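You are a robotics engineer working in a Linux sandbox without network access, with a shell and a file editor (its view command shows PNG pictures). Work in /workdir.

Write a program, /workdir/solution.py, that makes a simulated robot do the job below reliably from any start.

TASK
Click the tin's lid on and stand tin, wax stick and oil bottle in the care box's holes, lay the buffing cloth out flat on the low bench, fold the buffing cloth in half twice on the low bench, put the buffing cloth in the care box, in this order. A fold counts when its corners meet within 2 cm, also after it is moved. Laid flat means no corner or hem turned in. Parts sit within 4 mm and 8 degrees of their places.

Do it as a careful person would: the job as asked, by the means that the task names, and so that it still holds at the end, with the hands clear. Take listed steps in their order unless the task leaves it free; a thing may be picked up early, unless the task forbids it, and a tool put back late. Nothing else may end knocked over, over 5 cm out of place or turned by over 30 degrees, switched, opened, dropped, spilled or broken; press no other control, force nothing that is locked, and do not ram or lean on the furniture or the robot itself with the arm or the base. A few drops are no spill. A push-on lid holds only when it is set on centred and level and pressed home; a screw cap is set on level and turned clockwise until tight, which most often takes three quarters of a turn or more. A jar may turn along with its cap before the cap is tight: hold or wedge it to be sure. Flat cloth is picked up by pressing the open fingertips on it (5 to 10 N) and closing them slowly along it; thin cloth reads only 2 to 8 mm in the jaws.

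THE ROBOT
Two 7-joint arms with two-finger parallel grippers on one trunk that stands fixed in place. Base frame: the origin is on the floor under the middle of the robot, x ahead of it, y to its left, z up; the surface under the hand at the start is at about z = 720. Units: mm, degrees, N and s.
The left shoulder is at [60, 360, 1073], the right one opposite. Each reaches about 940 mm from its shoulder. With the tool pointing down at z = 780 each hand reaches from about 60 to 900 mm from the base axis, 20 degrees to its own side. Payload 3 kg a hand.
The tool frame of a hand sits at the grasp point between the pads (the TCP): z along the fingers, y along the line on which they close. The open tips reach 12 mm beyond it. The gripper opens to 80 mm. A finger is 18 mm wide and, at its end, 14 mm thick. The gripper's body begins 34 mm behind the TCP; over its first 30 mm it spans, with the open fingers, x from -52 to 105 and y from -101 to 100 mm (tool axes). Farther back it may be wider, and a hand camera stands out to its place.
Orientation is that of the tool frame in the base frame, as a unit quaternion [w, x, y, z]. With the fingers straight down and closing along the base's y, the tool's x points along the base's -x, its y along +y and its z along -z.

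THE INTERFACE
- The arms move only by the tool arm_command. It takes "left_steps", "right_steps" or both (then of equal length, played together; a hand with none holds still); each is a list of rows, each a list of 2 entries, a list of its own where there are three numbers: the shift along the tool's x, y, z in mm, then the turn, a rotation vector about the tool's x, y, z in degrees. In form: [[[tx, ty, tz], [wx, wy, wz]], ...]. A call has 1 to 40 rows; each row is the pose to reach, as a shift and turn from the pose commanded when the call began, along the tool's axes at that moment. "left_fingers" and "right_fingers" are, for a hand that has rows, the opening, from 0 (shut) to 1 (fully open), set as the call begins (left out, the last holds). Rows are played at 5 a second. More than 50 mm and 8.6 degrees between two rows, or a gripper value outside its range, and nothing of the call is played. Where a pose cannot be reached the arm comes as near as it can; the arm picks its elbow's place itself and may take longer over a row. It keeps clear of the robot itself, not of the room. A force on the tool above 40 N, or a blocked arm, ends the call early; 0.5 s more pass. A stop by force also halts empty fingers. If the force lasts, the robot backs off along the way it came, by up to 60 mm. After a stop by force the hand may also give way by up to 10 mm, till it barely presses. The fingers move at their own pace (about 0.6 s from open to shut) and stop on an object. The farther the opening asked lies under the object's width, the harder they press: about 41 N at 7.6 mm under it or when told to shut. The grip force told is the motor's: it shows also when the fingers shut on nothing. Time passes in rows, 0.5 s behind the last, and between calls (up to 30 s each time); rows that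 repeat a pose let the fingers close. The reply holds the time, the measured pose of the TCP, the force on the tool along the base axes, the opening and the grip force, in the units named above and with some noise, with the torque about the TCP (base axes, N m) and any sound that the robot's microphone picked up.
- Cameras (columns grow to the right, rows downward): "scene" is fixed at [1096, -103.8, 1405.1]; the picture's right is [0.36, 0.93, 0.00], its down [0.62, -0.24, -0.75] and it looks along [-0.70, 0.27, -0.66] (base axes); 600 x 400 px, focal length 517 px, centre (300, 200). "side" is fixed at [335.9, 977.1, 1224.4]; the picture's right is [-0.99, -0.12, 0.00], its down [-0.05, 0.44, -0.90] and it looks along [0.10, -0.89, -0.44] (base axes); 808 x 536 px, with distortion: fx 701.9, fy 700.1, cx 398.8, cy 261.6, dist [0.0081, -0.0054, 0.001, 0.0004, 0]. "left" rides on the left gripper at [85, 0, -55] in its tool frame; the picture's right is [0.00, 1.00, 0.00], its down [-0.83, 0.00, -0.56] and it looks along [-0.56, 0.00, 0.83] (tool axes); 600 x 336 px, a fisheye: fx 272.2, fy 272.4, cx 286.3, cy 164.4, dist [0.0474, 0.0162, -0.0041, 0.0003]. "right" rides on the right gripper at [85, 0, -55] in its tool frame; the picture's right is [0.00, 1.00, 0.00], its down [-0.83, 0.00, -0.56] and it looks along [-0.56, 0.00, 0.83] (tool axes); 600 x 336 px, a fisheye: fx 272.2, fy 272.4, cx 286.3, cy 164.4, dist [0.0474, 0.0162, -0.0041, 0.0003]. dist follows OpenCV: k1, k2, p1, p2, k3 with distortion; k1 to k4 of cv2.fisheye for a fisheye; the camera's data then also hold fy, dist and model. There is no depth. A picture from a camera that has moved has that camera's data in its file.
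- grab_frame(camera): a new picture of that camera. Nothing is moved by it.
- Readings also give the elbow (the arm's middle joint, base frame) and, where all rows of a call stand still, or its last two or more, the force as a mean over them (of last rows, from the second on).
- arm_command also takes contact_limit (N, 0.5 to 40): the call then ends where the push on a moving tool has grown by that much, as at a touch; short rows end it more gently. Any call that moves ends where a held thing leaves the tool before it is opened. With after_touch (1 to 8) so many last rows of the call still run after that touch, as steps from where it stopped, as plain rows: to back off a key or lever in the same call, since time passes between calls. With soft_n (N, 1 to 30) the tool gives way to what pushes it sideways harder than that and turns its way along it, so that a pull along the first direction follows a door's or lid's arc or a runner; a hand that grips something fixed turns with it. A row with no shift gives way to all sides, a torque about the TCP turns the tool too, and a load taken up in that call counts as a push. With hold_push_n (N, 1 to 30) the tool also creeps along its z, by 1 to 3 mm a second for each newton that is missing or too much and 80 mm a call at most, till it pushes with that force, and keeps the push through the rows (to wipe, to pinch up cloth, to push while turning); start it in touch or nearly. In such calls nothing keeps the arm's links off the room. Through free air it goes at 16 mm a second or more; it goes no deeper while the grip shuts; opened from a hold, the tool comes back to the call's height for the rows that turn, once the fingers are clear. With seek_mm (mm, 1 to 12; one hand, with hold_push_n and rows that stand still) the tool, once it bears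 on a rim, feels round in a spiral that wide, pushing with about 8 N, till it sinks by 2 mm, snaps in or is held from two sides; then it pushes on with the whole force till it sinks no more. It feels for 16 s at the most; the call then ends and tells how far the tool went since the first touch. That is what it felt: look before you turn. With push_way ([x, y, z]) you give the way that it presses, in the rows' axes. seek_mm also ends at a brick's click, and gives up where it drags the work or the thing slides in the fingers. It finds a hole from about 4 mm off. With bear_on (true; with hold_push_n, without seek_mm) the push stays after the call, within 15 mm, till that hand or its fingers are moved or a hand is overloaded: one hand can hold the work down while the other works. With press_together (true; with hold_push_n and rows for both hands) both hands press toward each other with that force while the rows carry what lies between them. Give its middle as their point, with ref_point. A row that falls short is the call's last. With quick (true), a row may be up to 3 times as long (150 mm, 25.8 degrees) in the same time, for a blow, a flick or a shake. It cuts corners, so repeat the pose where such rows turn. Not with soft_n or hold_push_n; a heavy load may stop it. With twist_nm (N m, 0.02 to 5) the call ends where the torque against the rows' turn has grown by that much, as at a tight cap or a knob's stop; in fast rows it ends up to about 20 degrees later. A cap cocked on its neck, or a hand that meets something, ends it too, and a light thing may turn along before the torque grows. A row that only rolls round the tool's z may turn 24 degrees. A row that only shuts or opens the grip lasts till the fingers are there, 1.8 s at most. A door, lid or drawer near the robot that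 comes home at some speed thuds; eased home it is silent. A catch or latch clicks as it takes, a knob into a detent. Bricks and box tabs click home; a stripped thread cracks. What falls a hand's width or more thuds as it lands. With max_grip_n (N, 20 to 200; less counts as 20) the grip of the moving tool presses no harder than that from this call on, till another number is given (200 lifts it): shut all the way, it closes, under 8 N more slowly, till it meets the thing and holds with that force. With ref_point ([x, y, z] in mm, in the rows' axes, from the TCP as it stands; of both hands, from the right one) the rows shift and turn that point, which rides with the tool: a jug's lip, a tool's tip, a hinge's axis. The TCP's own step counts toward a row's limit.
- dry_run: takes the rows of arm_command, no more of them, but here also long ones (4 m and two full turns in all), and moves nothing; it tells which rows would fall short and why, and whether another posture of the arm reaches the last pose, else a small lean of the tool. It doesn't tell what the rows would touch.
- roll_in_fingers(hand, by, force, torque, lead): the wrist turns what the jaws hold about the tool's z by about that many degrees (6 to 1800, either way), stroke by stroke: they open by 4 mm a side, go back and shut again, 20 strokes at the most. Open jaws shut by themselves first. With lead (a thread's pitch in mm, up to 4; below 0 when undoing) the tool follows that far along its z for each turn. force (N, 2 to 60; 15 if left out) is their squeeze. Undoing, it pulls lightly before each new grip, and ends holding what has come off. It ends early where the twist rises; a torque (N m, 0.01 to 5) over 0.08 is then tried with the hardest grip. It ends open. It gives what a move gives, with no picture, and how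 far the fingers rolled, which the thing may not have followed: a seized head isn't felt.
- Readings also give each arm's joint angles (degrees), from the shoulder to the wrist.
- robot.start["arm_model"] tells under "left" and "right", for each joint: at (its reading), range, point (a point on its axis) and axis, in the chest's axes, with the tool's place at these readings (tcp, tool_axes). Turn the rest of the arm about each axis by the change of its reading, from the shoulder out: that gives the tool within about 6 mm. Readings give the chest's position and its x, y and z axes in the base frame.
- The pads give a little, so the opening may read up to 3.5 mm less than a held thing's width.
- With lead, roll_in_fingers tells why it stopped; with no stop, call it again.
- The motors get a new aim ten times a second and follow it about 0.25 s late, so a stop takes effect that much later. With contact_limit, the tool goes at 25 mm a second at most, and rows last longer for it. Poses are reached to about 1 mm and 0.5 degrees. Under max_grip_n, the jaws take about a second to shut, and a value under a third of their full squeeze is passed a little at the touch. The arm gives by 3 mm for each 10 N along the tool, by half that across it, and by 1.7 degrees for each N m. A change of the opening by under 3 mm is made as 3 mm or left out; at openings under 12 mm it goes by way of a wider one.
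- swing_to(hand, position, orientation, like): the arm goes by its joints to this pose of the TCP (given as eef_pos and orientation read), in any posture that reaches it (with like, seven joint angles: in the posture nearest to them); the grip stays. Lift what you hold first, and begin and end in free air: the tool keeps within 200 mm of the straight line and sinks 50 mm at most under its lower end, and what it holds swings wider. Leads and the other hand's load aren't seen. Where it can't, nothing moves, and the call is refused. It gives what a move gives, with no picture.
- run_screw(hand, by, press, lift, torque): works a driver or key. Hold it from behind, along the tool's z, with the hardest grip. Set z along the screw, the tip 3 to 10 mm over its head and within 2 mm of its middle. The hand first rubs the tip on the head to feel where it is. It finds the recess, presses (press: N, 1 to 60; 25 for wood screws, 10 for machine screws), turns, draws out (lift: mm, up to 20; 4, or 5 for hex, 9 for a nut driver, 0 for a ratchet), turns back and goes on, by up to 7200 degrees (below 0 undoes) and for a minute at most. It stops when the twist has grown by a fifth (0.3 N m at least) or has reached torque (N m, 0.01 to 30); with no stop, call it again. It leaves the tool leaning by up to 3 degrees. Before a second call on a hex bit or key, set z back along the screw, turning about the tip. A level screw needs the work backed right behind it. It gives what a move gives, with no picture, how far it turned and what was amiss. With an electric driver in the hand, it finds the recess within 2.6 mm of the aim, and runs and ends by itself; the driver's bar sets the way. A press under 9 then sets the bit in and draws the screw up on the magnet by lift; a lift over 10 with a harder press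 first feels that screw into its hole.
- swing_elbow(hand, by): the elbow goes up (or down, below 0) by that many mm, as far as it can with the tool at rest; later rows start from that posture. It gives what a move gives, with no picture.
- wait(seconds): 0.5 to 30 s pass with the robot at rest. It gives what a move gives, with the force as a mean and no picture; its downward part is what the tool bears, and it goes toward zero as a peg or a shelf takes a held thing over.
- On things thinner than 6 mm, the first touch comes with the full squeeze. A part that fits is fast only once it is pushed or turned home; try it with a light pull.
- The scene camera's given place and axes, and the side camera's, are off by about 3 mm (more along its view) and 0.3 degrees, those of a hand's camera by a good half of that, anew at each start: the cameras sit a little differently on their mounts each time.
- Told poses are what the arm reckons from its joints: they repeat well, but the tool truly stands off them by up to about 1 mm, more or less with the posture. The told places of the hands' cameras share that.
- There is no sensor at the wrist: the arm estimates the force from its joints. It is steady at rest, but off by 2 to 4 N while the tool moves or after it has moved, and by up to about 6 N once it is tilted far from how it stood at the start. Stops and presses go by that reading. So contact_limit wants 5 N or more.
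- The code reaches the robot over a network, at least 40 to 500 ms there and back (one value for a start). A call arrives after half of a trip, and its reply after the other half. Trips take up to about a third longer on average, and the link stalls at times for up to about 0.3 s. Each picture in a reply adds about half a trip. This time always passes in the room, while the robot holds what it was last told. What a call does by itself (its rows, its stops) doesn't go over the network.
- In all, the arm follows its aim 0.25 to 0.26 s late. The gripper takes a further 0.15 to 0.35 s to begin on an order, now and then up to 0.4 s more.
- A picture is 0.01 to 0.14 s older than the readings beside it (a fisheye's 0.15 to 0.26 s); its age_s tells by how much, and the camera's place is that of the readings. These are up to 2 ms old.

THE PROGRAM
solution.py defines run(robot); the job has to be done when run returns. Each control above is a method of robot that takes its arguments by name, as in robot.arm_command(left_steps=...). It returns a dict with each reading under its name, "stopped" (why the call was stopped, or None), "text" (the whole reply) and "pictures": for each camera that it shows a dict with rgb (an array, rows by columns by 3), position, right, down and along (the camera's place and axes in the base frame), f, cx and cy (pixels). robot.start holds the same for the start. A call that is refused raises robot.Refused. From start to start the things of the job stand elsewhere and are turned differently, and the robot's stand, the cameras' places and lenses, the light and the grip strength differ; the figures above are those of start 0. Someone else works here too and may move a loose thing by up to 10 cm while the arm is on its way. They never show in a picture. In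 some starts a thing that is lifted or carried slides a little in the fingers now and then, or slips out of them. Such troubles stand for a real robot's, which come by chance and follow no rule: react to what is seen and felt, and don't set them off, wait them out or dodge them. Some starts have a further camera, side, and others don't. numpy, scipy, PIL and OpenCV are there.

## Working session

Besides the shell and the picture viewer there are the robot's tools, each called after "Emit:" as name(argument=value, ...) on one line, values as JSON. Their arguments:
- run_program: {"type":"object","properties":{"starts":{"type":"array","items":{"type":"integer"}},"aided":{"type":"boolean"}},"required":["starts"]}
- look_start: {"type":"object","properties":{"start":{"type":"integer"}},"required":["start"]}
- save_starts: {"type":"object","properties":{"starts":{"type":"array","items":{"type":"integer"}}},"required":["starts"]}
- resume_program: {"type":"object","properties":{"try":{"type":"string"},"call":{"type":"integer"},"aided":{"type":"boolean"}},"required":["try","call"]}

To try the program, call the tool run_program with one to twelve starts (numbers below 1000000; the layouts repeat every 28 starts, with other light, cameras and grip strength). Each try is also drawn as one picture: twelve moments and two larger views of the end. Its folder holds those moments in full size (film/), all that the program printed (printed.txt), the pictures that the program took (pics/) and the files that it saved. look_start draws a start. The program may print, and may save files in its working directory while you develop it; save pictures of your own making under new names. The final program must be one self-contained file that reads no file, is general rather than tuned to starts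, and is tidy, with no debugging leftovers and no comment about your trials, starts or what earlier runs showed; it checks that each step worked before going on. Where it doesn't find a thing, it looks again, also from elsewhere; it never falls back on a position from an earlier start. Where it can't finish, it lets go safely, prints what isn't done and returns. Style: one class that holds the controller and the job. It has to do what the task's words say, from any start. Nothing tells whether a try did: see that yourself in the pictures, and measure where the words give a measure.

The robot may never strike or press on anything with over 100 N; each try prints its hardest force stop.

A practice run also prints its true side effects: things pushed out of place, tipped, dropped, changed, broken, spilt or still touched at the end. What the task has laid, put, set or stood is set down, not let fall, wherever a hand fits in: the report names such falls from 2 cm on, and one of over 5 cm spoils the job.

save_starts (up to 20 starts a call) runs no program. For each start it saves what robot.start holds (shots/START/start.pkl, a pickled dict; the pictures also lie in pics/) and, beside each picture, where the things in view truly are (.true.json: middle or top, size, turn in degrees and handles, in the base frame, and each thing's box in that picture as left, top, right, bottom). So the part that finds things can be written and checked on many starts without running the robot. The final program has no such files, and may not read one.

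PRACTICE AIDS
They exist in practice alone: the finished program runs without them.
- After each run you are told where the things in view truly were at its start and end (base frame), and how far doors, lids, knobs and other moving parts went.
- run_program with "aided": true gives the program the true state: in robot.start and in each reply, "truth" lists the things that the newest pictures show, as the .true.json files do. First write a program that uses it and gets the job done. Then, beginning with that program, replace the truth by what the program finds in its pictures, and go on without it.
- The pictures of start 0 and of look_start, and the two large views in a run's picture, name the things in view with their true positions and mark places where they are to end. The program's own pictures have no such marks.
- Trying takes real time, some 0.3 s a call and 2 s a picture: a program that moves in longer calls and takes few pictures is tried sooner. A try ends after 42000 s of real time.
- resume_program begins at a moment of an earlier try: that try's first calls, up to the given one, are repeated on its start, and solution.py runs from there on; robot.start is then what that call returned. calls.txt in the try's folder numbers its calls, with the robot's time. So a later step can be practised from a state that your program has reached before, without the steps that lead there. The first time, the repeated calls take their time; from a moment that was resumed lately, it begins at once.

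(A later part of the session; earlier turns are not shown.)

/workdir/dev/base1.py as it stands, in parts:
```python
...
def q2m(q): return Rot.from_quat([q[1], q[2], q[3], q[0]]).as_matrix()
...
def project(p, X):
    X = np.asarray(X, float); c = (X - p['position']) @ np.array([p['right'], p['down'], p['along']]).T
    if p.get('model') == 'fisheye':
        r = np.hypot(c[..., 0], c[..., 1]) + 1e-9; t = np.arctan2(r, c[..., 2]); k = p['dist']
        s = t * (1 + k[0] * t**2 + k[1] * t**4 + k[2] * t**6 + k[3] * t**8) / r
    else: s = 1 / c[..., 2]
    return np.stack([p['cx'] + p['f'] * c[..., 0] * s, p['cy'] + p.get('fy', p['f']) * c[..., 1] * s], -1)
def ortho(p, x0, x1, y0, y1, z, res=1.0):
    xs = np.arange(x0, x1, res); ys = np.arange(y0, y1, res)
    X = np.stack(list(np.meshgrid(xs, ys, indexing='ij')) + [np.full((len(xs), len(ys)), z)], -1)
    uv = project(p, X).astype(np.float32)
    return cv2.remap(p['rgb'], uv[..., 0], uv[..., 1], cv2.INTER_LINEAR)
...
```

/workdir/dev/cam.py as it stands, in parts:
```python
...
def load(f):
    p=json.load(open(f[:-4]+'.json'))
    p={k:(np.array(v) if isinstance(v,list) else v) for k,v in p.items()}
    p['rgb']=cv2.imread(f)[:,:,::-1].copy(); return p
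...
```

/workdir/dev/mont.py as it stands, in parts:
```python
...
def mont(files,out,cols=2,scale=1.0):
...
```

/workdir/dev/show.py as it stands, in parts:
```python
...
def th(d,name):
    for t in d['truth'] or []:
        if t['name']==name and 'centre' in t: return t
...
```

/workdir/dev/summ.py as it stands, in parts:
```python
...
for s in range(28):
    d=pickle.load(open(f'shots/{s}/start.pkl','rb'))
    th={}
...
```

```bash
cd /workdir; cat dev/base1.py; cat dev/t3.py
```

```text
import time
import numpy as np, cv2
from scipy.spatial.transform import Rotation as Rot

DOWN = np.diag([-1.0, 1.0, -1.0])
CAM = np.array([85, 0, -55.0])
T0 = time.time()
def log(*a):
    with open('log.txt', 'a') as f: print(*a, file=f)
def rz(d): return Rot.from_euler('z', d, degrees=True).as_matrix()
def ry(d): return Rot.from_euler('y', d, degrees=True).as_matrix()
def rx(d): return Rot.from_euler('x', d, degrees=True).as_matrix()
def q2m(q): return Rot.from_quat([q[1], q[2], q[3], q[0]]).as_matrix()
def m2q(m):
    x, y, z, w = Rot.from_matrix(m).as_quat(); return [float(w), float(x), float(y), float(z)]
def unit(v): return np.asarray(v, float) / np.linalg.norm(v)
def ang(a, b): return np.degrees(Rot.from_matrix(a.T @ b).magnitude())
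def aim(az, dip, roll=0):
    """tool pointing to azimuth az, dip below level, camera on top"""
    return rz(az) @ ry(dip - 90) @ rz(180) @ DOWN @ rz(roll)
def project(p, X):
    X = np.asarray(X, float); c = (X - p['position']) @ np.array([p['right'], p['down'], p['along']]).T
    if p.get('model') == 'fisheye':
        r = np.hypot(c[..., 0], c[..., 1]) + 1e-9; t = np.arctan2(r, c[..., 2]); k = p['dist']
        s = t * (1 + k[0] * t**2 + k[1] * t**4 + k[2] * t**6 + k[3] * t**8) / r
    else: s = 1 / c[..., 2]
    return np.stack([p['cx'] + p['f'] * c[..., 0] * s, p['cy'] + p.get('fy', p['f']) * c[..., 1] * s], -1)
def ortho(p, x0, x1, y0, y1, z, res=1.0):
    xs = np.arange(x0, x1, res); ys = np.arange(y0, y1, res)
    X = np.stack(list(np.meshgrid(xs, ys, indexing='ij')) + [np.full((len(xs), len(ys)), z)], -1)
    uv = project(p, X).astype(np.float32)
    return cv2.remap(p['rgb'], uv[..., 0], uv[..., 1], cv2.INTER_LINEAR)
def blue(rgb):
    hsv = cv2.cvtColor(rgb, cv2.COLOR_RGB2HSV)
    m = ((hsv[..., 0] > 90) & (hsv[..., 0] < 115) & (hsv[..., 1] > 55)).astype(np.uint8)
    m = cv2.morphologyEx(m, cv2.MORPH_OPEN, np.ones((3, 3), np.uint8))
    n, lab, st, _ = cv2.connectedComponentsWithStats(m)
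    return (lab == 1 + np.argmax(st[1:, 4])).astype(np.uint8) if n > 1 else m

class Ctl:
    def __init__(s, robot):
        s.robot = robot; s.last = robot.start; s.truth = robot.start.get('truth'); s.n = 0
        s.cmd = {h: s.pose(h) for h in ('left', 'right')}
    def pose(s, h):
        return np.array(s.last[h + '_eef_pos'], float), q2m(s.last[h + '_orientation'])
    def force(s, h): return np.array(s.last[h + '_contact_force'])
    def rows(s, h, path):
        p0, r0 = s.cmd[h]
        return [[(r0.T @ (p - p0)).tolist(), Rot.from_matrix(r0.T @ r).as_rotvec(degrees=True).tolist()] for p, r in path]
    def go(s, *legs, step=45, turn=8.0, fingers=None, hold=0, **kw):
        hands = sorted({h for l in legs for h in l})
        at = {h: s.cmd[h] for h in hands}; paths = {h: [] for h in hands}
        for l in legs:
            to = {h: (at[h][0] if l.get(h, at[h])[0] is None else np.array(l.get(h, at[h])[0], float), at[h][1] if l.get(h, at[h])[1] is None else l.get(h, at[h])[1]) for h in hands}
            n = max([1] + [int(np.ceil(max(np.linalg.norm(to[h][0] - at[h][0]) / step, ang(at[h][1], to[h][1]) / turn))) for h in hands])
            for h in hands:
                (p0, r0), (p, r) = at[h], to[h]; rv = Rot.from_matrix(r0.T @ r).as_rotvec()
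                paths[h] += [(p0 + (p - p0) * t, r0 @ Rot.from_rotvec(rv * t).as_matrix()) for t in np.arange(1, n + 1) / n]
            at = to
        for h in hands: paths[h] += [at[h]] * hold
        return s.play(paths, fingers, **kw)
    def play(s, paths, fingers=None, **kw):
        n = len(next(iter(paths.values())))
        for i in range(0, n, 40):
            a = {h + '_steps': s.rows(h, p[i:i + 40]) for h, p in paths.items()}
            for h, f in (fingers or {}).items(): a[h + '_fingers'] = f
            t = time.time()
            s.last = s.robot.arm_command(**a, **kw); s.n += 1; s.truth = s.last.get('truth')
            for h, p in paths.items():
                s.cmd[h] = p[min(i + 39, n - 1)]
                pm, rm = s.pose(h)
                err = pm - s.cmd[h][0]; ea = ang(rm, s.cmd[h][1])
                log(f'  #{s.n} {h[0]} t={s.last["clock"]} rt={time.time()-t:.0f} n={n} at {pm.round()} err {err.round(1)} {ea:.1f} F {s.last[h+"_contact_force"]} op {s.last[h+"_opening"]} g {s.last[h+"_grasp_force"]} J {np.round(s.last[h+"_joint angles"]).astype(int).tolist()} {s.last["stopped"] or ""} {s.last.get("sound", "")}')
                if s.last['stopped'] or 'hold_push_n' in kw:
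                    f = s.force(h); s.cmd[h] = pm - 0.3 * rm[:, 2] * (f @ rm[:, 2]), rm
                elif (np.linalg.norm(err) > 1.5 or ea > 0.7) and np.linalg.norm(s.force(h)) < 5: s.cmd[h] = pm, rm
            if s.last['stopped']: break
        return s.last
    def grab(s, cam, note=''):
        r = s.robot.grab_frame(camera=cam); s.n += 1
        s.truth = r.get('truth')
        log(f'  #{s.n} grab {cam} {note}'); s.corners()
        p = r['pictures'][cam]
        if note:
            import pickle
            pickle.dump({'pic': p, 'truth': s.truth, 'last': {k: v for k, v in s.last.items() if k not in ('pictures', 'text', 'arm_model')}}, open(f'p{s.n:03d}_{note}.pkl', 'wb'))
        return p
    def look_pose(s, cam_pos, yaw=0, pitch=34):
        R = rz(yaw) @ ry(pitch) @ DOWN
        return np.array(cam_pos, float) - R @ CAM, R
    def thing(s, name):
        for t in s.truth or []:
            if t['name'] == name and 'centre' in t: return t
    def corners(s):
        t = s.thing('buffing cloth')
        if t: log('    cloth', np.array(t['own_corners']).astype(int).tolist(), 'top', t['top_z'], 'open', t['lies_open']); return np.array(t['own_corners'])
    def still(s, hs, n, f=None, **kw):
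        hs = [hs] if isinstance(hs, str) else hs
        return s.play({h: [s.cmd[h]] * n for h in hs}, None if f is None else {h: f for h in hs}, **kw)
    def pinch(s, goals, opening=40, push=7, z0=720, **kw):
        hs = list(goals)
        s.go({h: ([xy[0], xy[1], 830], R) for h, (xy, R) in goals.items()}, {h: ([xy[0], xy[1], z0 + 12 + 8], R) for h, (xy, R) in goals.items()}, fingers={h: opening / 80 for h in hs})
        s.still(hs, 4, hold_push_n=push)
        s.still(hs, 2, 0, hold_push_n=push, **kw)
    def outline(s, box, note='top', at=None):
        at = at if at is not None else [box[0] + 40, box[1] + 490, 1130]
        p0, r0 = s.cmd['left']
        s.go({'left': ([p0[0], p0[1], max(p0[2], 850)], None)}, {'left': s.look_pose(at)}, fingers={'left': 1.0}, hold=1)
        p = s.grab('left', note)
        m = blue(ortho(p, 200, 960, box[1] + 150, box[1] + 850, 724))
        c = max(cv2.findContours(m, cv2.RETR_EXTERNAL, cv2.CHAIN_APPROX_NONE)[0], key=len)[:, 0, ::-1] + np.array([200, box[1] + 150.])
        return c, np.argwhere(m) + np.array([200, box[1] + 150.])
def close_along(v, near=0):
    a = np.degrees(np.arctan2(v[1], v[0])) - 90
    a = (a - near + 90) % 180 - 90 + near
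    return rz(a) @ DOWN
def cam_dir(c_az, lean_az=0, lean=0):
    """tool down, camera toward azimuth c_az, tips leaning toward lean_az"""
    return rz(lean_az) @ ry(-lean) @ rz(-lean_az) @ rz(c_az - 180) @ DOWN

def stretch_lay(c, box, dist, yl=None, feel=True, Rl=None):
    yr = box[1] + 325
    x0 = min(770, 60 + np.sqrt(900**2 - (yr + 360)**2))
    Rl = cam_dir(90) if Rl is None else Rl
    Rr_hi = aim(65, 42, 180); Rr_lo = cam_dir(270, 90, 15)
    c.go({'right': ([x0, yr, 1090], Rr_hi), 'left': ([x0, yr + dist - (25 if feel else 0), 1090], Rl)}, step=40, hold=1)
    if feel:
        c.go({'left': ([x0, yr + dist + 30, 1090], None)}, step=5, contact_limit=5); c.corners()
        dist = c.pose('left')[0][1] - yr - 8
    c.grab('scene', 'sheet')
    c.go({'right': ([x0 - 15, yr, 1040], Rr_hi), 'left': ([x0 - 15, yr + dist, 1040], Rl)}, {'right': ([x0 - 345, yr, 742], Rr_lo), 'left': ([x0 - 345, yr + dist, 742], Rl)}, step=30)
    c.corners()

def run(robot):
    c = Ctl(robot)
    box = np.array(c.thing('care box')['centre'])
    var = int(round(robot.start['left_eef_pos'][0] * 10)) % 2
    log('var', var)
    ct, pts = c.outline(box)
    mid = pts.mean(0); d = np.linalg.norm(ct - mid, axis=1) - 1000 * (ct[:, 1] < box[1] + 400)
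    e = ct[np.argmax(d)]; u = unit(pts[np.linalg.norm(pts - e, axis=1) < 50].mean(0) - e)
    c.pinch({'left': (e + 18 * u, close_along([u[1], -u[0]], -60))}, opening=50)
    p = c.cmd['left'][0]
    H = np.array([480, min(box[1] + 470, 360), 1400.]); az = 80; dv = rz(az) @ [1, 0, 0]
    c.go({'left': (p + [0, 0, 150], None)}, {'left': (H, cam_dir(90)), 'right': ([H[0] - 50, H[1] - 300, 1130], aim(az, 35, 180))}, hold=2)
    c.grab('right', 'hang'); K = c.corners(); ia = np.argmin(K[:, 2]); A = K[ia]
    H[2] += np.clip(980 - A[2], -100, 60); L = c.pose('left')[0][2] - A[2]; A[2] = H[2] - L
    c.go({'left': (H, None), 'right': (A - 110 * dv + [0, 0, 14], aim(az, 0, 180))}, fingers={'right': 1}, hold=2)
    c.grab('right', 'pre'); A = c.corners()[ia]
    c.go({'right': (A + 3 * dv + [0, 0, 14], None)}, step=30); c.grab('right', 'at')
    c.still('right', 3, 0); c.grab('right', 'shut')
    stretch_lay(c, box, L - 20)
    c.still('left', 2, 1)
    ct, pts = c.outline(box, 'flap', [box[0] + 40, box[1] + 540, 1130]); K = c.corners()
    cand = [K[(ia + 1) % 4], K[(ia + 3) % 4]]
    dd = [np.linalg.norm(ct - k[:2], axis=1).min() for k in cand]; log('dist to outline', dd)
    B = cand[int(np.argmin(dd))][:2]; A = K[ia][:2]
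    t = unit(B - A); n = np.array([-t[1], t[0]])
    near = pts[np.linalg.norm(pts - B, axis=1) < 40].mean(0) - B
    n *= np.sign(n @ near)
    u = unit(near)
    if var: c.pinch({'left': (B - 14 * t + 12 * n, cam_dir(np.degrees(np.arctan2(t[1], t[0]))))}, opening=34)
    else: c.pinch({'left': (B + 24 * u, cam_dir(np.degrees(np.arctan2(-u[1], -u[0]))))}, opening=44)
    c.grab('left', 'grip')
    pl, pr = c.cmd['left'][0], c.cmd['right'][0]
    c.go({'left': (pl + [-20, -10, 120], None), 'right': (pr + [20, 0, 120], None)})
    stretch_lay(c, box, 305)
    c.grab('left', 'laid'); c.grab('right', 'laid')
    c.still(['left', 'right'], 2, 0.5)
    pl, pr = c.cmd['left'][0], c.cmd['right'][0]
    c.go({'right': (pr + [-15, -10, 90], None), 'left': (pl + [-15, 10, 90], None)}, {'right': ([400, box[1] + 100, 1000], cam_dir(270))})
    c.outline(box, 'flat')
```

```bash
cd /workdir; cat dev/kin.py dev/fake.py dev/f3.py dev/mont.py dev/show.py dev/t4.py dev/crop.py; ls runs/007_start2 runs/007_start2/pics; cat shots/0/*scene*.true.json | head -c 3500
```

```text
import numpy as np, pickle
from scipy.spatial.transform import Rotation as Rot
d=pickle.load(open('/workdir/shots/0/start.pkl','rb'))
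CH=np.array([0,0,1073.0])
DOWN = np.diag([-1.0, 1.0, -1.0])
def rz(d): return Rot.from_euler('z', d, degrees=True).as_matrix()
def ry(d): return Rot.from_euler('y', d, degrees=True).as_matrix()
def rx(d): return Rot.from_euler('x', d, degrees=True).as_matrix()
def rod(a,t):
    K=np.array([[0,-a[2],a[1]],[a[2],0,-a[0]],[-a[1],a[0],0]]); return np.eye(3)+np.sin(t)*K+(1-np.cos(t))*K@K
class Arm:
    def __init__(s,h):
        m=d['arm_model'][h]; s.q0=np.array(m['at']); s.lim=np.array(m['range']); s.P=np.array(m['point']); s.A=np.array(m['axis']); s.A/=np.linalg.norm(s.A,axis=1)[:,None]
        s.tcp=np.array(m['tcp']); s.R0=Rot.from_matrix(np.array(m['tool_axes']).T).as_matrix()
    def fk(s,q):
        R=np.eye(3); t=np.zeros(3); P=[];A=[]
        for i in range(7):
            p=R@s.P[i]+t; a=R@s.A[i]; P.append(p+CH);A.append(a)
            Q=rod(a,np.radians(q[i]-s.q0[i])); R=Q@R; t=Q@(t-p)+p
        return R@s.tcp+t+CH,R@s.R0,np.array(P),np.array(A)
    def ik(s,p,R,q,it=60,w=0.02):
        q=np.array(q,float)
        mid=s.lim.mean(1); half=(s.lim[:,1]-s.lim[:,0])/2
        for k in range(it):
            p0,R0,P,A=s.fk(q)
            e=np.r_[p-p0,200*Rot.from_matrix(R@R0.T).as_rotvec()]
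            if k>3 and np.linalg.norm(e)<0.1: break
            J=np.vstack([np.cross(A,p0-P).T,200*A.T])
            u=(q-mid)/half
            W=np.diag(np.clip(1-u**8,0.01,1))
            Ji=W@J.T@np.linalg.inv(J@W@J.T+100*np.eye(6))
            dq=Ji@e+(np.eye(7)-Ji@J)@(-w*u**5)*(k<it-15)
            dq*=min(1,0.2/max(np.abs(dq).max(),1e-9))
            q=np.clip(q+np.degrees(dq),s.lim[:,0],s.lim[:,1])
        p0,R0,P,A=s.fk(q)
        return q,np.linalg.norm(p-p0),np.degrees(Rot.from_matrix(R@R0.T).magnitude())
    def move(s,q,p,R,verbose=True,name=''):
        p=np.array(p,float); p0,R0,_,_=s.fk(q); rv=Rot.from_matrix(R0.T@R).as_rotvec()
        n=int(max(np.linalg.norm(p-p0)/40,np.degrees(np.linalg.norm(rv))/8))+1; worst=0; zmin=1e9
        for t in np.arange(1,n+1)/n:
            q,e,a=s.ik(p0+(p-p0)*t,R0@Rot.from_rotvec(rv*t).as_matrix(),q,it=25); worst=max(worst,e+a*3); zmin=min(zmin,s.fk(q)[2][3:,2].min())
        P=s.fk(q)[2]
        if verbose: print(name,'q',q.round().astype(int),'err %.1f %.1f worst %.1f'%(e,a,worst),'elbow',P[3].round(),'wrist',P[4].round(),'zmin %.0f'%zmin,'marg %.0f'%min((q-s.lim[:,0]).min(),(s.lim[:,1]-q).min()))
        return q
def frame(z,x):
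    z=np.array(z,float); z/=np.linalg.norm(z); x=np.array(x,float); x-=z*(x@z); x/=np.linalg.norm(x)
    return np.column_stack([x,np.cross(z,x),z])
L=Arm('left');Rr=Arm('right')
if __name__=='__main__':
    print(L.fk([4.8, 29.5, 1.3, 139.5, -3.4, 10.8, 9.4])[0], Rr.fk([49.4, 20.5, 5.3, 124.8, -3.3, 34.8, 57.1])[0])
    def hz(az,el=0): return [np.cos(np.radians(az))*np.cos(np.radians(el)),np.sin(np.radians(az))*np.cos(np.radians(el)),np.sin(np.radians(el))]
    for az in (30,45,60,90):
      for nm,x in (('camup',[0,0,1]),('camdown',[0,0,-1])):
        q=Rr.move(Rr.q0,[500,200,1000],frame(hz(az),x),name=f'R az{az} {nm}')
        q=Rr.move(q,[500,200,1450],frame(hz(az),x),name=f'   high')
    for az in (-10,-45,-60,-90):
      for nm,x in (('camup',[0,0,1]),('camdown',[0,0,-1])):
        q=L.move(L.q0,[600,100,1000],frame(hz(az),x),name=f'L az{az} {nm}')
import sys,pickle,json,glob,copy; sys.path.insert(0,'/workdir/dev')
import numpy as np
from kin import L,Rr,Rot
class Fake:
    class Refused(Exception): pass
    def __init__(s,n):
        s.start=pickle.load(open(f'/workdir/shots/{n}/start.pkl','rb'))
        th={}
        for f in glob.glob(f'/workdir/shots/{n}/pics/*.true.json'):
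            for t in json.load(open(f))['things']: th[t['name']+str('top' in t)]=t
        s.start['truth']=list(th.values())
        s.arm={'left':L,'right':Rr}; s.q={h:np.array(s.start[h+'_joint angles']) for h in s.arm}
        s.c={h:s.arm[h].fk(s.q[h])[:2] for h in s.arm}; s.t=0; s.op={h:80 for h in s.arm}
    def reply(s):
        r=dict(s.start); r['clock']=round(s.t,1); r['pictures']={}
        for h in s.arm:
            p,R,_,_=s.arm[h].fk(s.q[h]); x,y,z,w=Rot.from_matrix(R).as_quat()
            r[h+'_eef_pos']=p.tolist(); r[h+'_orientation']=[w,x,y,z]; r[h+'_joint angles']=s.q[h].tolist(); r[h+'_opening']=s.op[h]
        return r
    def arm_command(s,**k):
        for h in s.arm:
            if h+'_fingers' in k: s.op[h]=max(3,80*k[h+'_fingers'])
            if h+'_steps' in k:
                p0,R0=s.c[h]; rows=k[h+'_steps']; assert len(rows)<=40
                worst=0
                for t,w in rows:
                    p=p0+R0@np.array(t); R=R0@Rot.from_rotvec(w,degrees=True).as_matrix()
                    assert np.linalg.norm(p-s.c[h][0])<=50.01 and np.degrees(Rot.from_matrix(R.T@s.c[h][1]).magnitude())<=24
                    s.c[h]=(p,R); s.q[h],e,a=s.arm[h].ik(p,R,s.q[h],it=25); worst=max(worst,e+3*a)
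                if worst>2: print('short',h,round(worst),s.c[h][0].round(),s.q[h].round())
                s.c[h]=s.arm[h].fk(s.q[h])[:2]
        s.t+=len(rows)/5+0.7
        return s.reply()
    def grab_frame(s,camera):
        s.t+=0.3
        p=dict(s.start['pictures'][camera]); return {'pictures':{camera:p},'truth':s.start['truth']}
import sys; sys.path[:0]=['/workdir','/workdir/dev']
from fake import *
import solution
for n in (2,5):
    f=Fake(n); print('start',n)
    cl=[t for t in f.start['truth'] if t['name']=='buffing cloth'][0]
    box=[t for t in f.start['truth'] if t['name']=='care box' and 'centre' in t][0]['centre']
    cl['own_corners']=[[480,min(box[1]+470,360),1000],[580,box[1]+540,1100],[480,300,1150],[480,300,1200]]
    solution.run(f); print(f.t)
import sys,cv2,numpy as np,os
def mont(files,out,cols=2,scale=1.0):
    ims=[]
    for f in files:
        im=cv2.imread(f) if isinstance(f,str) else f
        if scale!=1: im=cv2.resize(im,None,fx=scale,fy=scale,interpolation=cv2.INTER_CUBIC if scale>1 else cv2.INTER_AREA)
        if isinstance(f,str): cv2.putText(im,os.path.basename(f)[:-4],(4,14),0,0.5,(0,255,255),1)
        ims.append(im)
    h=max(i.shape[0] for i in ims); w=max(i.shape[1] for i in ims)
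    ims=[cv2.copyMakeBorder(i,0,h-i.shape[0],0,w-i.shape[1],cv2.BORDER_CONSTANT) for i in ims]
    while len(ims)%cols: ims.append(np.zeros_like(ims[0]))
    cv2.imwrite(out,np.vstack([np.hstack(ims[i:i+cols]) for i in range(0,len(ims),cols)]))
if __name__=='__main__':
    mont(sys.argv[3:],'/workdir/dev/m.png',int(sys.argv[1]),float(sys.argv[2]))
import sys,pickle,glob,os; sys.path.insert(0,'/workdir/dev')
import numpy as np,cv2
from base1 import ortho,project
from mont import mont
def th(d,name):
    for t in d['truth'] or []:
        if t['name']==name and 'centre' in t: return t
def top(f,res=1.6,z=722,half=290):
    d=pickle.load(open(f,'rb')); t=th(d,'buffing cloth'); c=np.array(t['centre'])
    x0,y0=c[0]-half,c[1]-half
    o=ortho(d['pic'],x0,x0+2*half,y0,y0+2*half,z,res)[:,:,::-1].copy()
    for k in t['own_corners']: cv2.circle(o,(int((k[1]-y0)/res),int((k[0]-x0)/res)),3,(0,0,255),-1)
    cv2.putText(o,f.split('/')[-2][4:]+' '+os.path.basename(f)[1:-4]+' %.2f'%t['lies_open'],(3,14),0,0.5,(0,255,255),1)
    return o
def raw(f):
    d=pickle.load(open(f,'rb')); t=th(d,'buffing cloth'); o=d['pic']['rgb'][:,:,::-1].copy()
    if t:
      for k in project(d['pic'],np.array(t['own_corners'])): cv2.circle(o,tuple(int(v) for v in np.clip(k,-999,999)),2,(0,0,255),-1)
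    cv2.putText(o,f.split('/')[-2][4:]+' '+os.path.basename(f)[1:-4],(3,14),0,0.5,(0,255,255),1)
    return o
if __name__=='__main__':
    mode,cols,sc=sys.argv[1],int(sys.argv[2]),float(sys.argv[3])
    mont([top(f,sc) if mode=='top' else raw(f) for f in sys.argv[4:]],'/workdir/dev/m.png',cols,1 if mode=='top' else sc)
def cam_dir(c_az, lean_az=0, lean=0):
    return rz(lean_az) @ ry(-lean) @ rz(-lean_az) @ rz(c_az - 180) @ DOWN
def view(c, h, target, dist, c_az, pitch, note):
    R = rz(c_az - 180) @ ry(pitch) @ DOWN
    along = R @ np.array([-0.5616, 0, 0.8275])
    c.go({h: (np.array(target) - dist * along - R @ CAM, R)}, hold=1)
    return c.grab(h, note)
def run(robot):
    c = Ctl(robot)
    box = np.array(c.thing('care box')['centre']); P = {k: np.array(c.thing(k)['centre']) for k in ('polish tin', 'polish lid', 'wax stick', 'oil bottle')}
    t = time.time()
    r = robot.swing_to(hand='right', position=[400, -350, 1050], orientation=m2q(DOWN), like=[0, 0, 0, 130, 0, 50, 0]); c.last = r; c.cmd['right'] = c.pose('right')
    log(time.time() - t, r['text'])
    view(c, 'left', box + [30, 130, -20], 400, 180, 34, 'over')
    view(c, 'left', box + [0, 200, -20], 300, 180, 0, 'obl')
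    view(c, 'left', box + [-30, 200, -20], 300, 180, 62, 'obl')
    view(c, 'left', box + [-30, 200, -20], 300, 90, 0, 'obl')
    view(c, 'left', box + [20, 113, 0], 230, 180, 34, 'holes')
    view(c, 'left', box + [0, 113, 0], 210, 90, 34, 'holes')
    for k, p in P.items():
        n = k.split()[1]
        view(c, 'left', p, 210, 90, 25, n)
        view(c, 'left', p, 210, 200, 25, n)
    log(robot.dry_run(left_steps=[[[0, 0, 100], [0, 0, 0]], [[-600, 0, 0], [0, 0, 0]]]))
import sys,pickle,glob,os; sys.path.insert(0,'/workdir/dev')
import numpy as np,cv2
from base1 import project
from mont import mont
from show import th
N={'tin':'polish tin','lid':'polish lid','stick':'wax stick','bottle':'oil bottle'}
def crop(f,name,h=62,sc=2.0):
    d=pickle.load(open(f,'rb')); u=project(d['pic'],np.array(th(d,N[name])['centre']))
    o=cv2.getRectSubPix(d['pic']['rgb'][:,:,::-1].copy(),(2*h,2*h),(float(u[0]),float(u[1])))
    o=cv2.resize(o,None,fx=sc,fy=sc,interpolation=cv2.INTER_CUBIC)
    cv2.putText(o,f.split('/')[-2][9:]+' '+os.path.basename(f)[1:-4],(3,14),0,0.5,(0,255,255),1); return o
if __name__=='__main__':
    ims=[]
    for s in (2,4,7,19,22,23):
        ims+=[crop(f,'tin') for f in sorted(glob.glob(f'runs/007_start{s}/*_tin.pkl'))]
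    for s in (2,3,20,7):
        ims+=[crop(f,'stick') for f in sorted(glob.glob(f'runs/007_start{s}/*_stick.pkl'))]
    for s in (2,19):
        ims+=[crop(f,'lid') for f in sorted(glob.glob(f'runs/007_start{s}/*_lid.pkl'))]
        ims+=[crop(f,'bottle') for f in sorted(glob.glob(f'runs/007_start{s}/*_bottle.pkl'))]
    mont(ims,'/workdir/dev/m.png',7)
runs/007_start2:
calls.txt
film
film.png
log.txt
p002_over.pkl
p004_obl.pkl
p006_obl.pkl
p008_obl.pkl
p010_holes.pkl
p012_holes.pkl
p014_tin.pkl
p016_tin.pkl
p018_lid.pkl
p020_lid.pkl
p022_stick.pkl
p024_stick.pkl
p026_bottle.pkl
p028_bottle.pkl
pics
printed.txt
solution.py

runs/007_start2/pics:
000_left.json
000_left.png
000_right.json
000_right.png
000_scene.json
000_scene.png
000_side.json
000_side.png
004_left.json
004_left.png
006_left.json
006_left.png
009_left.json
009_left.png
011_left.json
011_left.png
014_left.json
014_left.png
016_left.json
016_left.png
019_left.json
019_left.png
021_left.json
021_left.png
024_left.json
024_left.png
026_left.json
026_left.png
029_left.json
029_left.png
031_left.json
031_left.png
034_left.json
034_left.png
036_left.json
036_left.pngcat: 'shots/0/*scene*.true.json': No such file or directory
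```

View /workdir/start0/pics/000_scene.png

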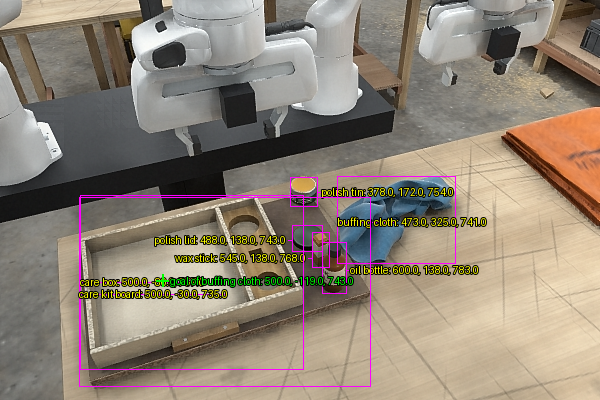

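```bash
cd /workdir; cat > dev/v1.py <<'E'
import sys,pickle,glob; sys.path.insert(0,'/workdir/dev')
from mont import mont
import cv2
ims=[]
for f in sys.argv[3:]:
    d=pickle.load(open(f,'rb')); o=d['pic']['rgb'][:,:,::-1].copy()
    cv2.putText(o,f.split('/')[-2][4:]+' '+f.split('/')[-1][1:-4],(3,14),0,0.5,(0,255,255),1); ims.append(o)
mont(ims,'/workdir/dev/m.png',int(sys.argv[1]),float(sys.argv[2]))
E
python dev/v1.py 2 1.4 runs/007_start2/p002* runs/007_start2/p010* runs/007_start20/p002* runs/007_start20/p010* runs/007_start23/p002* runs/007_start23/p012*; python - <<'E'
import pickle
d=pickle.load(open('/workdir/runs/007_start2/p002_over.pkl','rb'))
for t in d['truth']: print(t)
print({k:v for k,v in d['pic'].items() if k!='rgb'})
E
```

```text
{'name': 'polish tin', 'centre': [387.0, 305.0, 747.0], 'size': [52.0, 52.0, 34.0], 'yaw': 119.0, 'tilt': 33, 'foot_top_z': [715.0, 780.0]}
{'name': 'wax stick', 'centre': [545.0, 238.0, 768.0], 'size': [20.0, 20.0, 62.0], 'yaw': -82.0, 'tilt': 0, 'foot_top_z': [737.0, 799.0]}
{'name': 'oil bottle', 'centre': [600.0, 238.0, 783.0], 'size': [36.0, 36.0, 92.0], 'yaw': -90.0, 'tilt': 0, 'foot_top_z': [737.0, 829.0]}
{'name': 'polish lid', 'centre': [488.0, 238.0, 743.0], 'size': [55.0, 55.0, 12.0], 'yaw': -90.0, 'tilt': 0, 'foot_top_z': [737.0, 749.0]}
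{'name': 'buffing cloth', 'centre': [499.0, 516.0, 742.0], 'corners': [[589.0, 458.0, 774.0], [501.0, 635.0, 742.0], [402.0, 507.0, 728.0], [521.0, 410.0, 733.0]], 'top_z': 786.0, 'own_corners': [[466.0, 628.0, 721.0], [497.0, 487.0, 721.0], [589.0, 458.0, 774.0], [418.0, 545.0, 721.0]], 'lies_open': 0.18}
{'name': 'low bench', 'top': [633.0, 440.0, 720.0], 'size': [1250.0, 655.0], 'yaw': -90.0}
{'name': 'care box', 'top': [500.0, -19.0, 743.0], 'size': [219.0, 222.0], 'yaw': -90.0}
{'name': 'care box', 'centre': [500.0, 20.0, 757.0], 'size': [315.0, 240.0, 40.0], 'yaw': -90.0, 'tilt': 0, 'foot_top_z': [737.0, 777.0]}
{'name': 'care kit board', 'centre': [500.0, 70.0, 735.0], 'size': [440.0, 270.0, 31.0], 'yaw': -90.0, 'tilt': 0, 'foot_top_z': [720.0, 751.0]}
{'position': array([ 529.6,  149.5, 1138. ]), 'right': array([-0.0036,  1.    ,  0.0013]), 'down': array([1.    , 0.0036, 0.0037]), 'along': array([ 0.0037,  0.0013, -1.    ]), 'f': 272.2, 'cx': 286.3, 'cy': 164.4, 'fy': 272.4, 'dist': array([ 0.0474,  0.0162, -0.0041,  0.0003]), 'model': 'fisheye', 'age_s': 0.171}
```

View /workdir/dev/m.png

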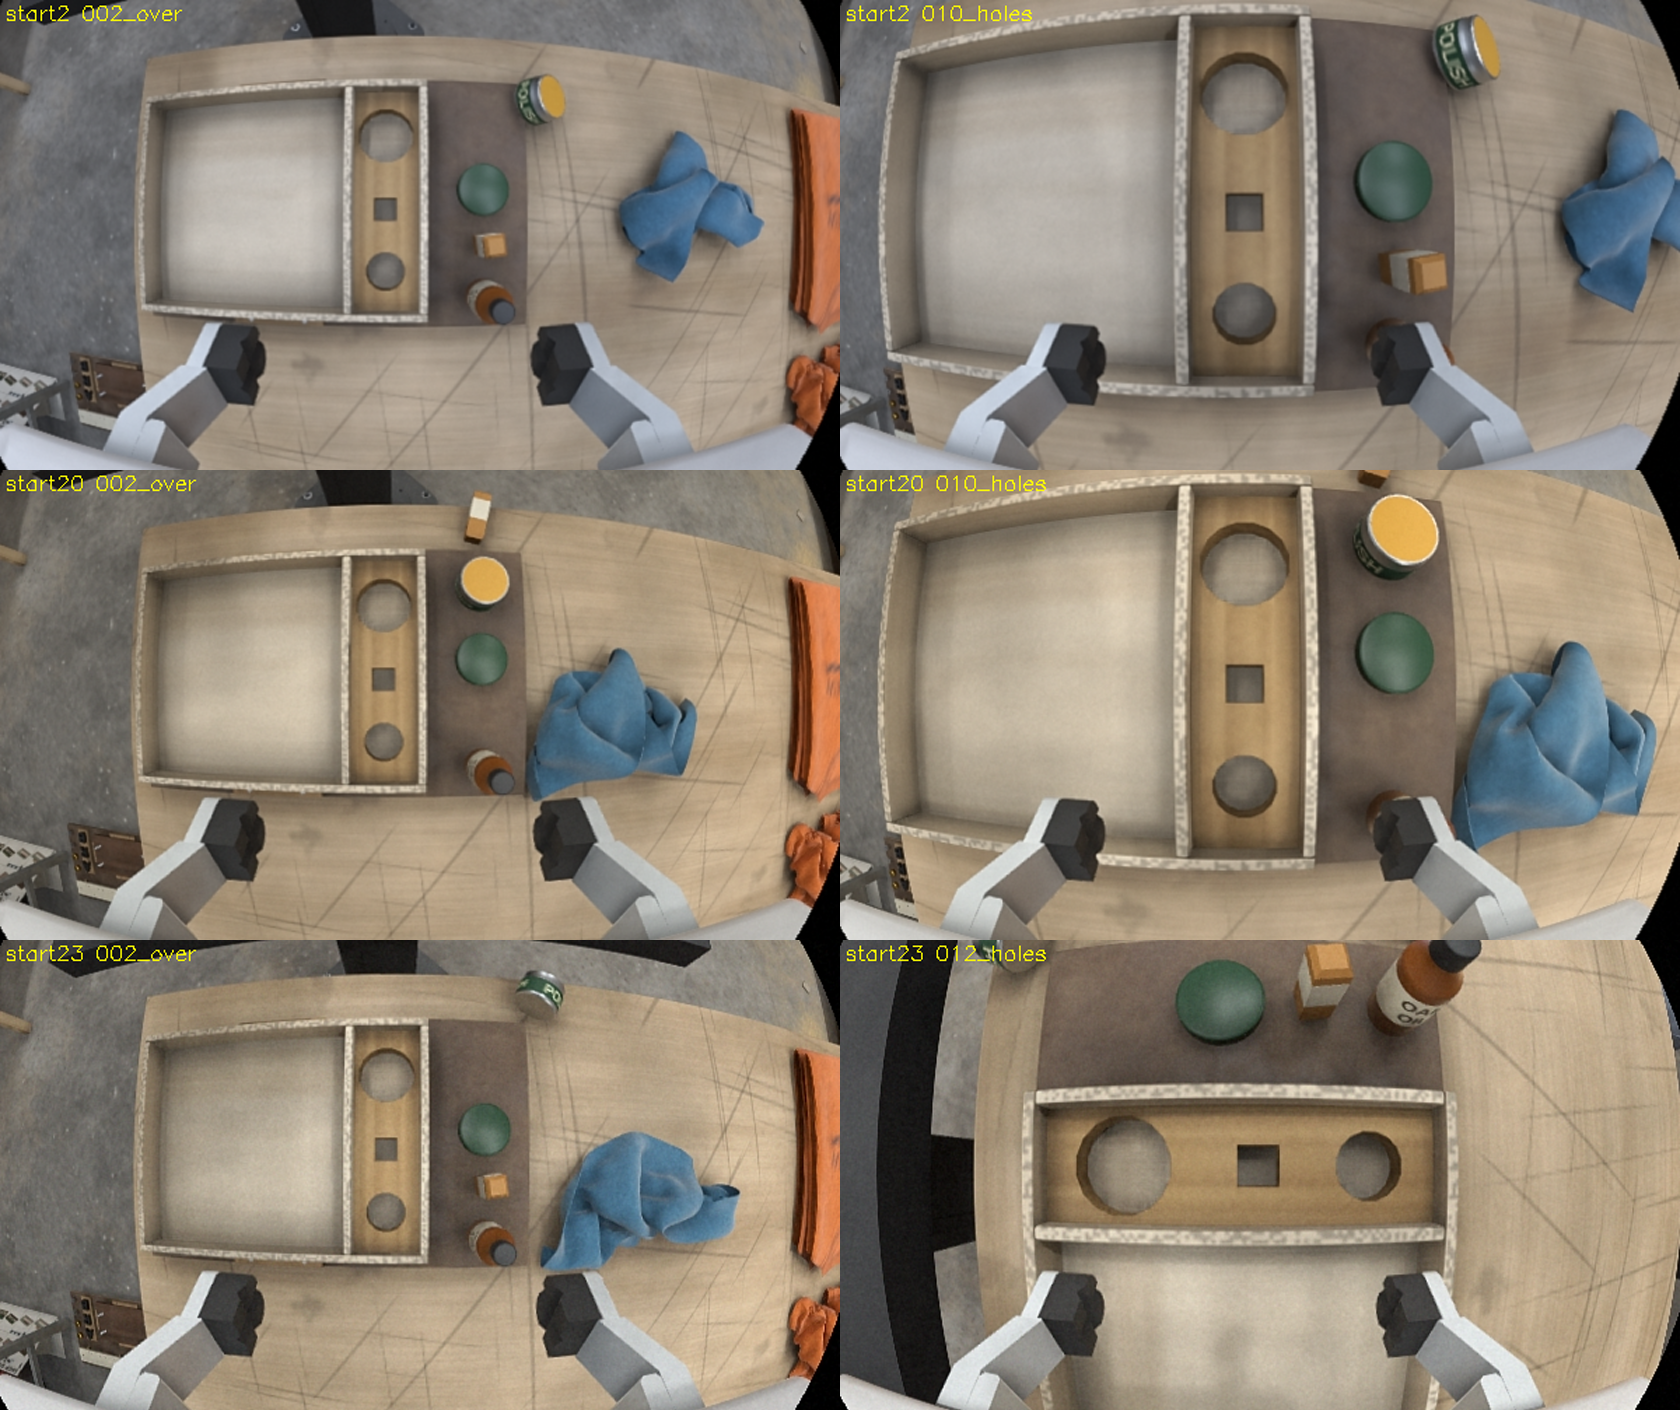

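```bash
cd /workdir; cat > dev/v2.py <<'E'
import sys,pickle,glob; sys.path.insert(0,'/workdir/dev')
from mont import mont
from base1 import *
from show import th
import cv2
ims=[]
s=sys.argv[1]; z=float(sys.argv[2])
for f in sorted(glob.glob(f'runs/007_start{s}/p0*'))[1:6]:
    d=pickle.load(open(f,'rb')); b=th(d,'care box')['centre']
    res=0.25
    o=ortho(d['pic'],b[0]-130,b[0]+130,b[1]+70,b[1]+160,z,res)[:,:,::-1].copy()
    for (x,r) in ((-68,29),(75,21)): cv2.circle(o,(int((113.5-70)/res),int((x+130)/res)),int(r/res),(0,0,255),1)
    cv2.rectangle(o,(int((113.5-12.5-70)/res),int((15-12.5+130)/res)),(int((113.5+12.5-70)/res),int((15+12.5+130)/res)),(0,0,255),1)
    ims.append(o)
mont(ims,'/workdir/dev/m.png',5,1)
E
python dev/v2.py 23 760
```

```text
(no output)
```

View /workdir/dev/m.png

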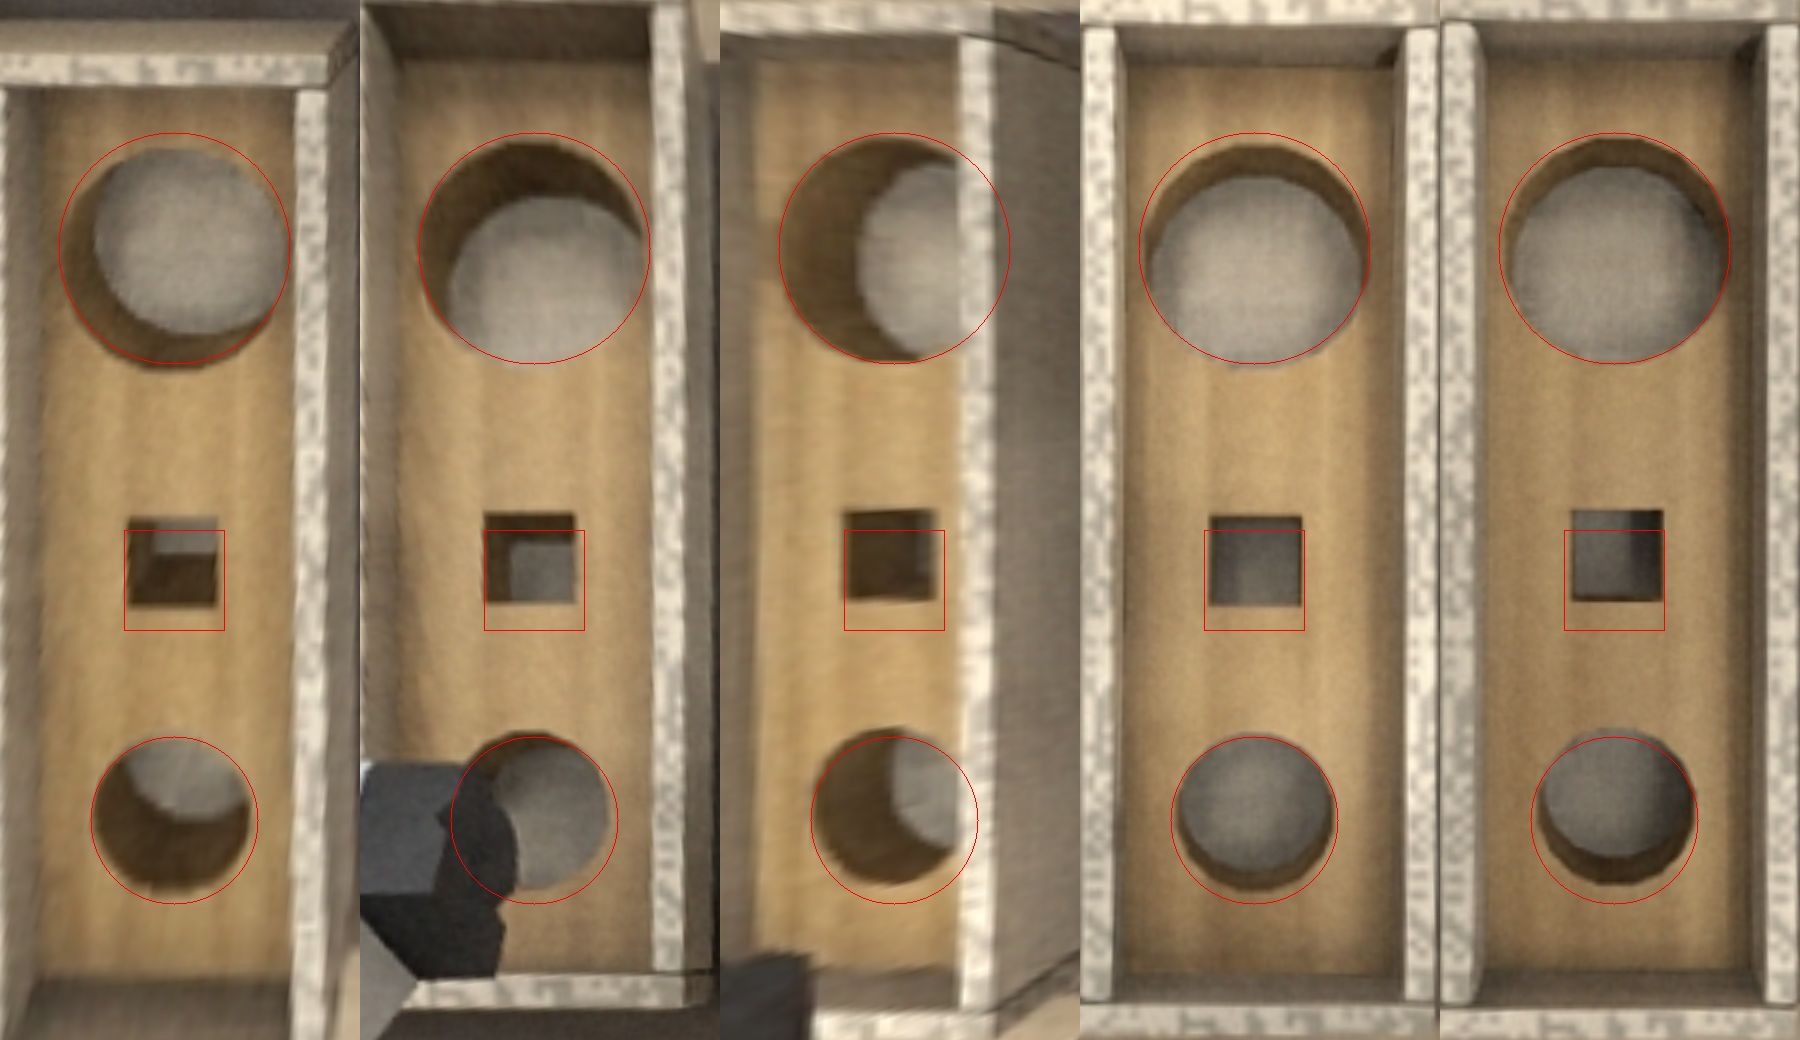

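```bash
cd /workdir; cat > dev/v3.py <<'E'
import sys,pickle,glob; sys.path.insert(0,'/workdir/dev')
from mont import mont
from base1 import *
import cv2
out=[]
for s in range(28):
    d=pickle.load(open(f'shots/{s}/start.pkl','rb'))
    for cam in ('scene','side'):
        if cam not in d['pictures']: continue
        p=d['pictures'][cam]
        for h in ('left','right'):
            P=np.array(d[h+'_eef_pos']); R=q2m(d[h+'_orientation'])
            v=R.T@(p['position']-(P+R@[0,0,-50])); dist=np.linalg.norm(v); v/=dist
            u=project(p,P+R@[0,0,-50]); H,W=p['rgb'].shape[:2]
            if 40<u[0]<W-40 and 40<u[1]<H-40: out.append((abs(v[1]),s,cam,h,dist/p['f'],v))
out.sort(key=lambda t:-t[0]/t[4]**.3)
ims=[]
for a,s,cam,h,sc,v in out[:5]+sorted(out,key=lambda t:t[5][0]/t[4]**.3)[:2]+sorted(out,key=lambda t:-t[5][0]/t[4]**.3)[:1]:
    d=pickle.load(open(f'shots/{s}/start.pkl','rb')); p=d['pictures'][cam]
    P=np.array(d[h+'_eef_pos']); R=q2m(d[h+'_orientation'])
    a_,b_=np.meshgrid(np.arange(-120,120,.6),np.arange(-170,30,.6))
    side=abs(v[1])>abs(v[0])
    X=P+np.stack([a_,0*a_,b_] if side else [0*a_+np.sign(v[0])*30,a_,b_],-1)@R.T
    uv=project(p,X).astype(np.float32); o=cv2.remap(p['rgb'],uv[...,0],uv[...,1],cv2.INTER_CUBIC)[:,:,::-1].copy()
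    for x in (-52,-32,0,32,65,105): cv2.line(o,(int((x+120)/.6),0),(int((x+120)/.6),340),(0,0,255),1)
    for z in (-64,-34,0,12): cv2.line(o,(0,int((z+170)/.6)),(400,int((z+170)/.6)),(0,255,0),1)
    cv2.putText(o,f'{s} {cam} {h} {v.round(2)}',(3,14),0,0.45,(0,255,255),1); ims.append(o)
mont(ims,'/workdir/dev/m.png',4,1)
E
python dev/v3.py; python - <<'E'
import json,glob,numpy as np
for s in range(28):
    th={}
    for f in glob.glob(f'/workdir/shots/{s}/pics/*.true.json'):
        for t in json.load(open(f))['things']:
            if 'centre' in t: th[t['name']]=t
    b=np.array(th['care box']['centre'][:2]) if 'care box' in th else None
    o=f'{s} box {b} '
    for k in ('polish tin','polish lid','wax stick','oil bottle'):
        if k in th:
            c=np.array(th[k]['centre']); o+=f"| {(c[:2]-b).astype(int)} z{c[2]:.0f} t{th[k]['tilt']} d{np.hypot(c[0]-60,c[1]-360):.0f}"
            if k=='wax stick': o+=f" y{th[k]['yaw']:.0f}"
        else: o+='| - '
    print(o)
E
```

```text
0 box [500. -80.] | [-122  252] z754 t0 d369| [-12 218] z743 t0 d482| [ 45 218] z768 t0 d533 y-82| [100 218] z783 t0 d584
1 box [500. -80.] | [-111  248] z754 t0 d381| [-12 218] z743 t0 d482| [ 45 218] z768 t0 d533 y-82| [100 218] z783 t0 d584
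2 box [500.  20.] | [-113  285] z747 t33 d332| [-12 218] z743 t0 d445| [ 45 218] z768 t0 d500 y-82| [100 218] z783 t0 d554
3 box [500. -30.] | [-90 218] z754 t0 d390| [-12 218] z743 t0 d461| [-178  264] z730 t90 d291 y25| [100 218] z783 t0 d567
4 box [450. -80.] | [-107  303] z746 t90 d314| [-12 218] z743 t0 d438| [ 45 218] z768 t0 d488 y-82| [100 218] z783 t0 d538
5 box [ 450. -180.] | [-90 218] z754 t0 d440| [-12 218] z743 t0 d497| [ 45 218] z768 t0 d541 y-82| [100 218] z783 t0 d586
6 box [ 500. -130.] | [-104  265] z754 t0 d404| [-12 218] z743 t0 d507| [ 45 218] z768 t0 d556 y-82| [100 218] z783 t0 d605
7 box [ 500. -130.] | [-102  285] z747 t32 d395| [-12 218] z743 t0 d507| [-81 220] z768 t0 d449 y-20| [100 218] z783 t0 d605
8 box [450. -30.] | [-90 218] z754 t0 d346| [-12 218] z743 t0 d415| [ 45 218] z768 t0 d468 y-82| [100 218] z783 t0 d519
9 box [450.  20.] | [-109  238] z754 t0 d299| [-12 218] z743 t0 d397| [ 45 218] z768 t0 d452 y-82| [100 218] z783 t0 d505
10 box [ 450. -180.] | [-101  220] z754 t0 d431| [-12 218] z743 t0 d497| [ 45 218] z768 t0 d541 y-82| [100 218] z783 t0 d586
11 box [ 450. -130.] | [-100  256] z754 t0 d373| [-12 218] z743 t0 d466| [ 45 218] z768 t0 d513 y-82| [100 218] z783 t0 d560
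12 box [ 450. -180.] | [-107  288] z747 t29 d379| [-12 218] z743 t0 d497| [ 45 218] z768 t0 d541 y-82| [100 218] z783 t0 d586
13 box [ 450. -130.] | [-118  206] z754 t0 d393| [-12 218] z743 t0 d466| [ 45 218] z768 t0 d513 y-82| [100 218] z783 t0 d560
14 box [450. -80.] | [-122  222] z754 t0 d345| [-12 218] z743 t0 d438| [ 45 218] z768 t0 d488 y-82| [100 218] z783 t0 d538
15 box [ 450. -180.] | [-116  238] z754 t0 d408| [-12 218] z743 t0 d497| [ 45 218] z768 t0 d541 y-82| [100 218] z783 t0 d586
16 box [ 450. -180.] | [-127  228] z754 t0 d408| [-12 218] z743 t0 d497| [ 45 218] z768 t0 d541 y-82| [100 218] z783 t0 d586
17 box [ 500. -180.] | [-93 248] z754 t0 d454| [-12 218] z743 t0 d536| [ 45 218] z768 t0 d582 y-82| [100 218] z783 t0 d629
18 box [ 450. -180.] | [-128  253] z754 t0 d389| [-12 218] z743 t0 d497| [ 45 218] z768 t0 d541 y-82| [100 218] z783 t0 d586
19 box [ 450. -130.] | [-151  262] z747 t31 d330| [-12 218] z743 t0 d466| [ 45 218] z768 t0 d513 y-82| [100 218] z783 t0 d560
20 box [500. -30.] | [-90 218] z754 t0 d390| [-12 218] z743 t0 d461| [-180  222] z730 t90 d310 y-139| [100 218] z783 t0 d567
21 box [ 500. -130.] | [-90 218] z754 t0 d443| [-12 218] z743 t0 d507| [ 45 218] z768 t0 d556 y-82| [100 218] z783 t0 d605
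22 box [ 450. -180.] | [-150  226] z748 t34 d395| [-12 218] z743 t0 d497| [ 45 218] z768 t0 d541 y-82| [100 218] z783 t0 d586
23 box [450. -80.] | [-167  286] z746 t90 d271| [-12 218] z743 t0 d438| [ 45 218] z768 t0 d488 y-82| [100 218] z783 t0 d538
24 box [450. -80.] | [-104  288] z747 t29 d324| [-12 218] z743 t0 d438| [ 45 218] z768 t0 d488 y-82| [100 218] z783 t0 d538
25 box [450. -80.] | [-90 218] z754 t0 d373| [-12 218] z743 t0 d438| [ 45 218] z768 t0 d488 y-82| [100 218] z783 t0 d538
26 box [ 500. -130.] | [-114  239] z754 t0 d411| [-12 218] z743 t0 d507| [ 45 218] z768 t0 d556 y-82| [100 218] z783 t0 d605
27 box [ 450. -180.] | [-99 265] z754 t0 d400| [-12 218] z743 t0 d497| [ 45 218] z768 t0 d541 y-82| [100 218] z783 t0 d586
```

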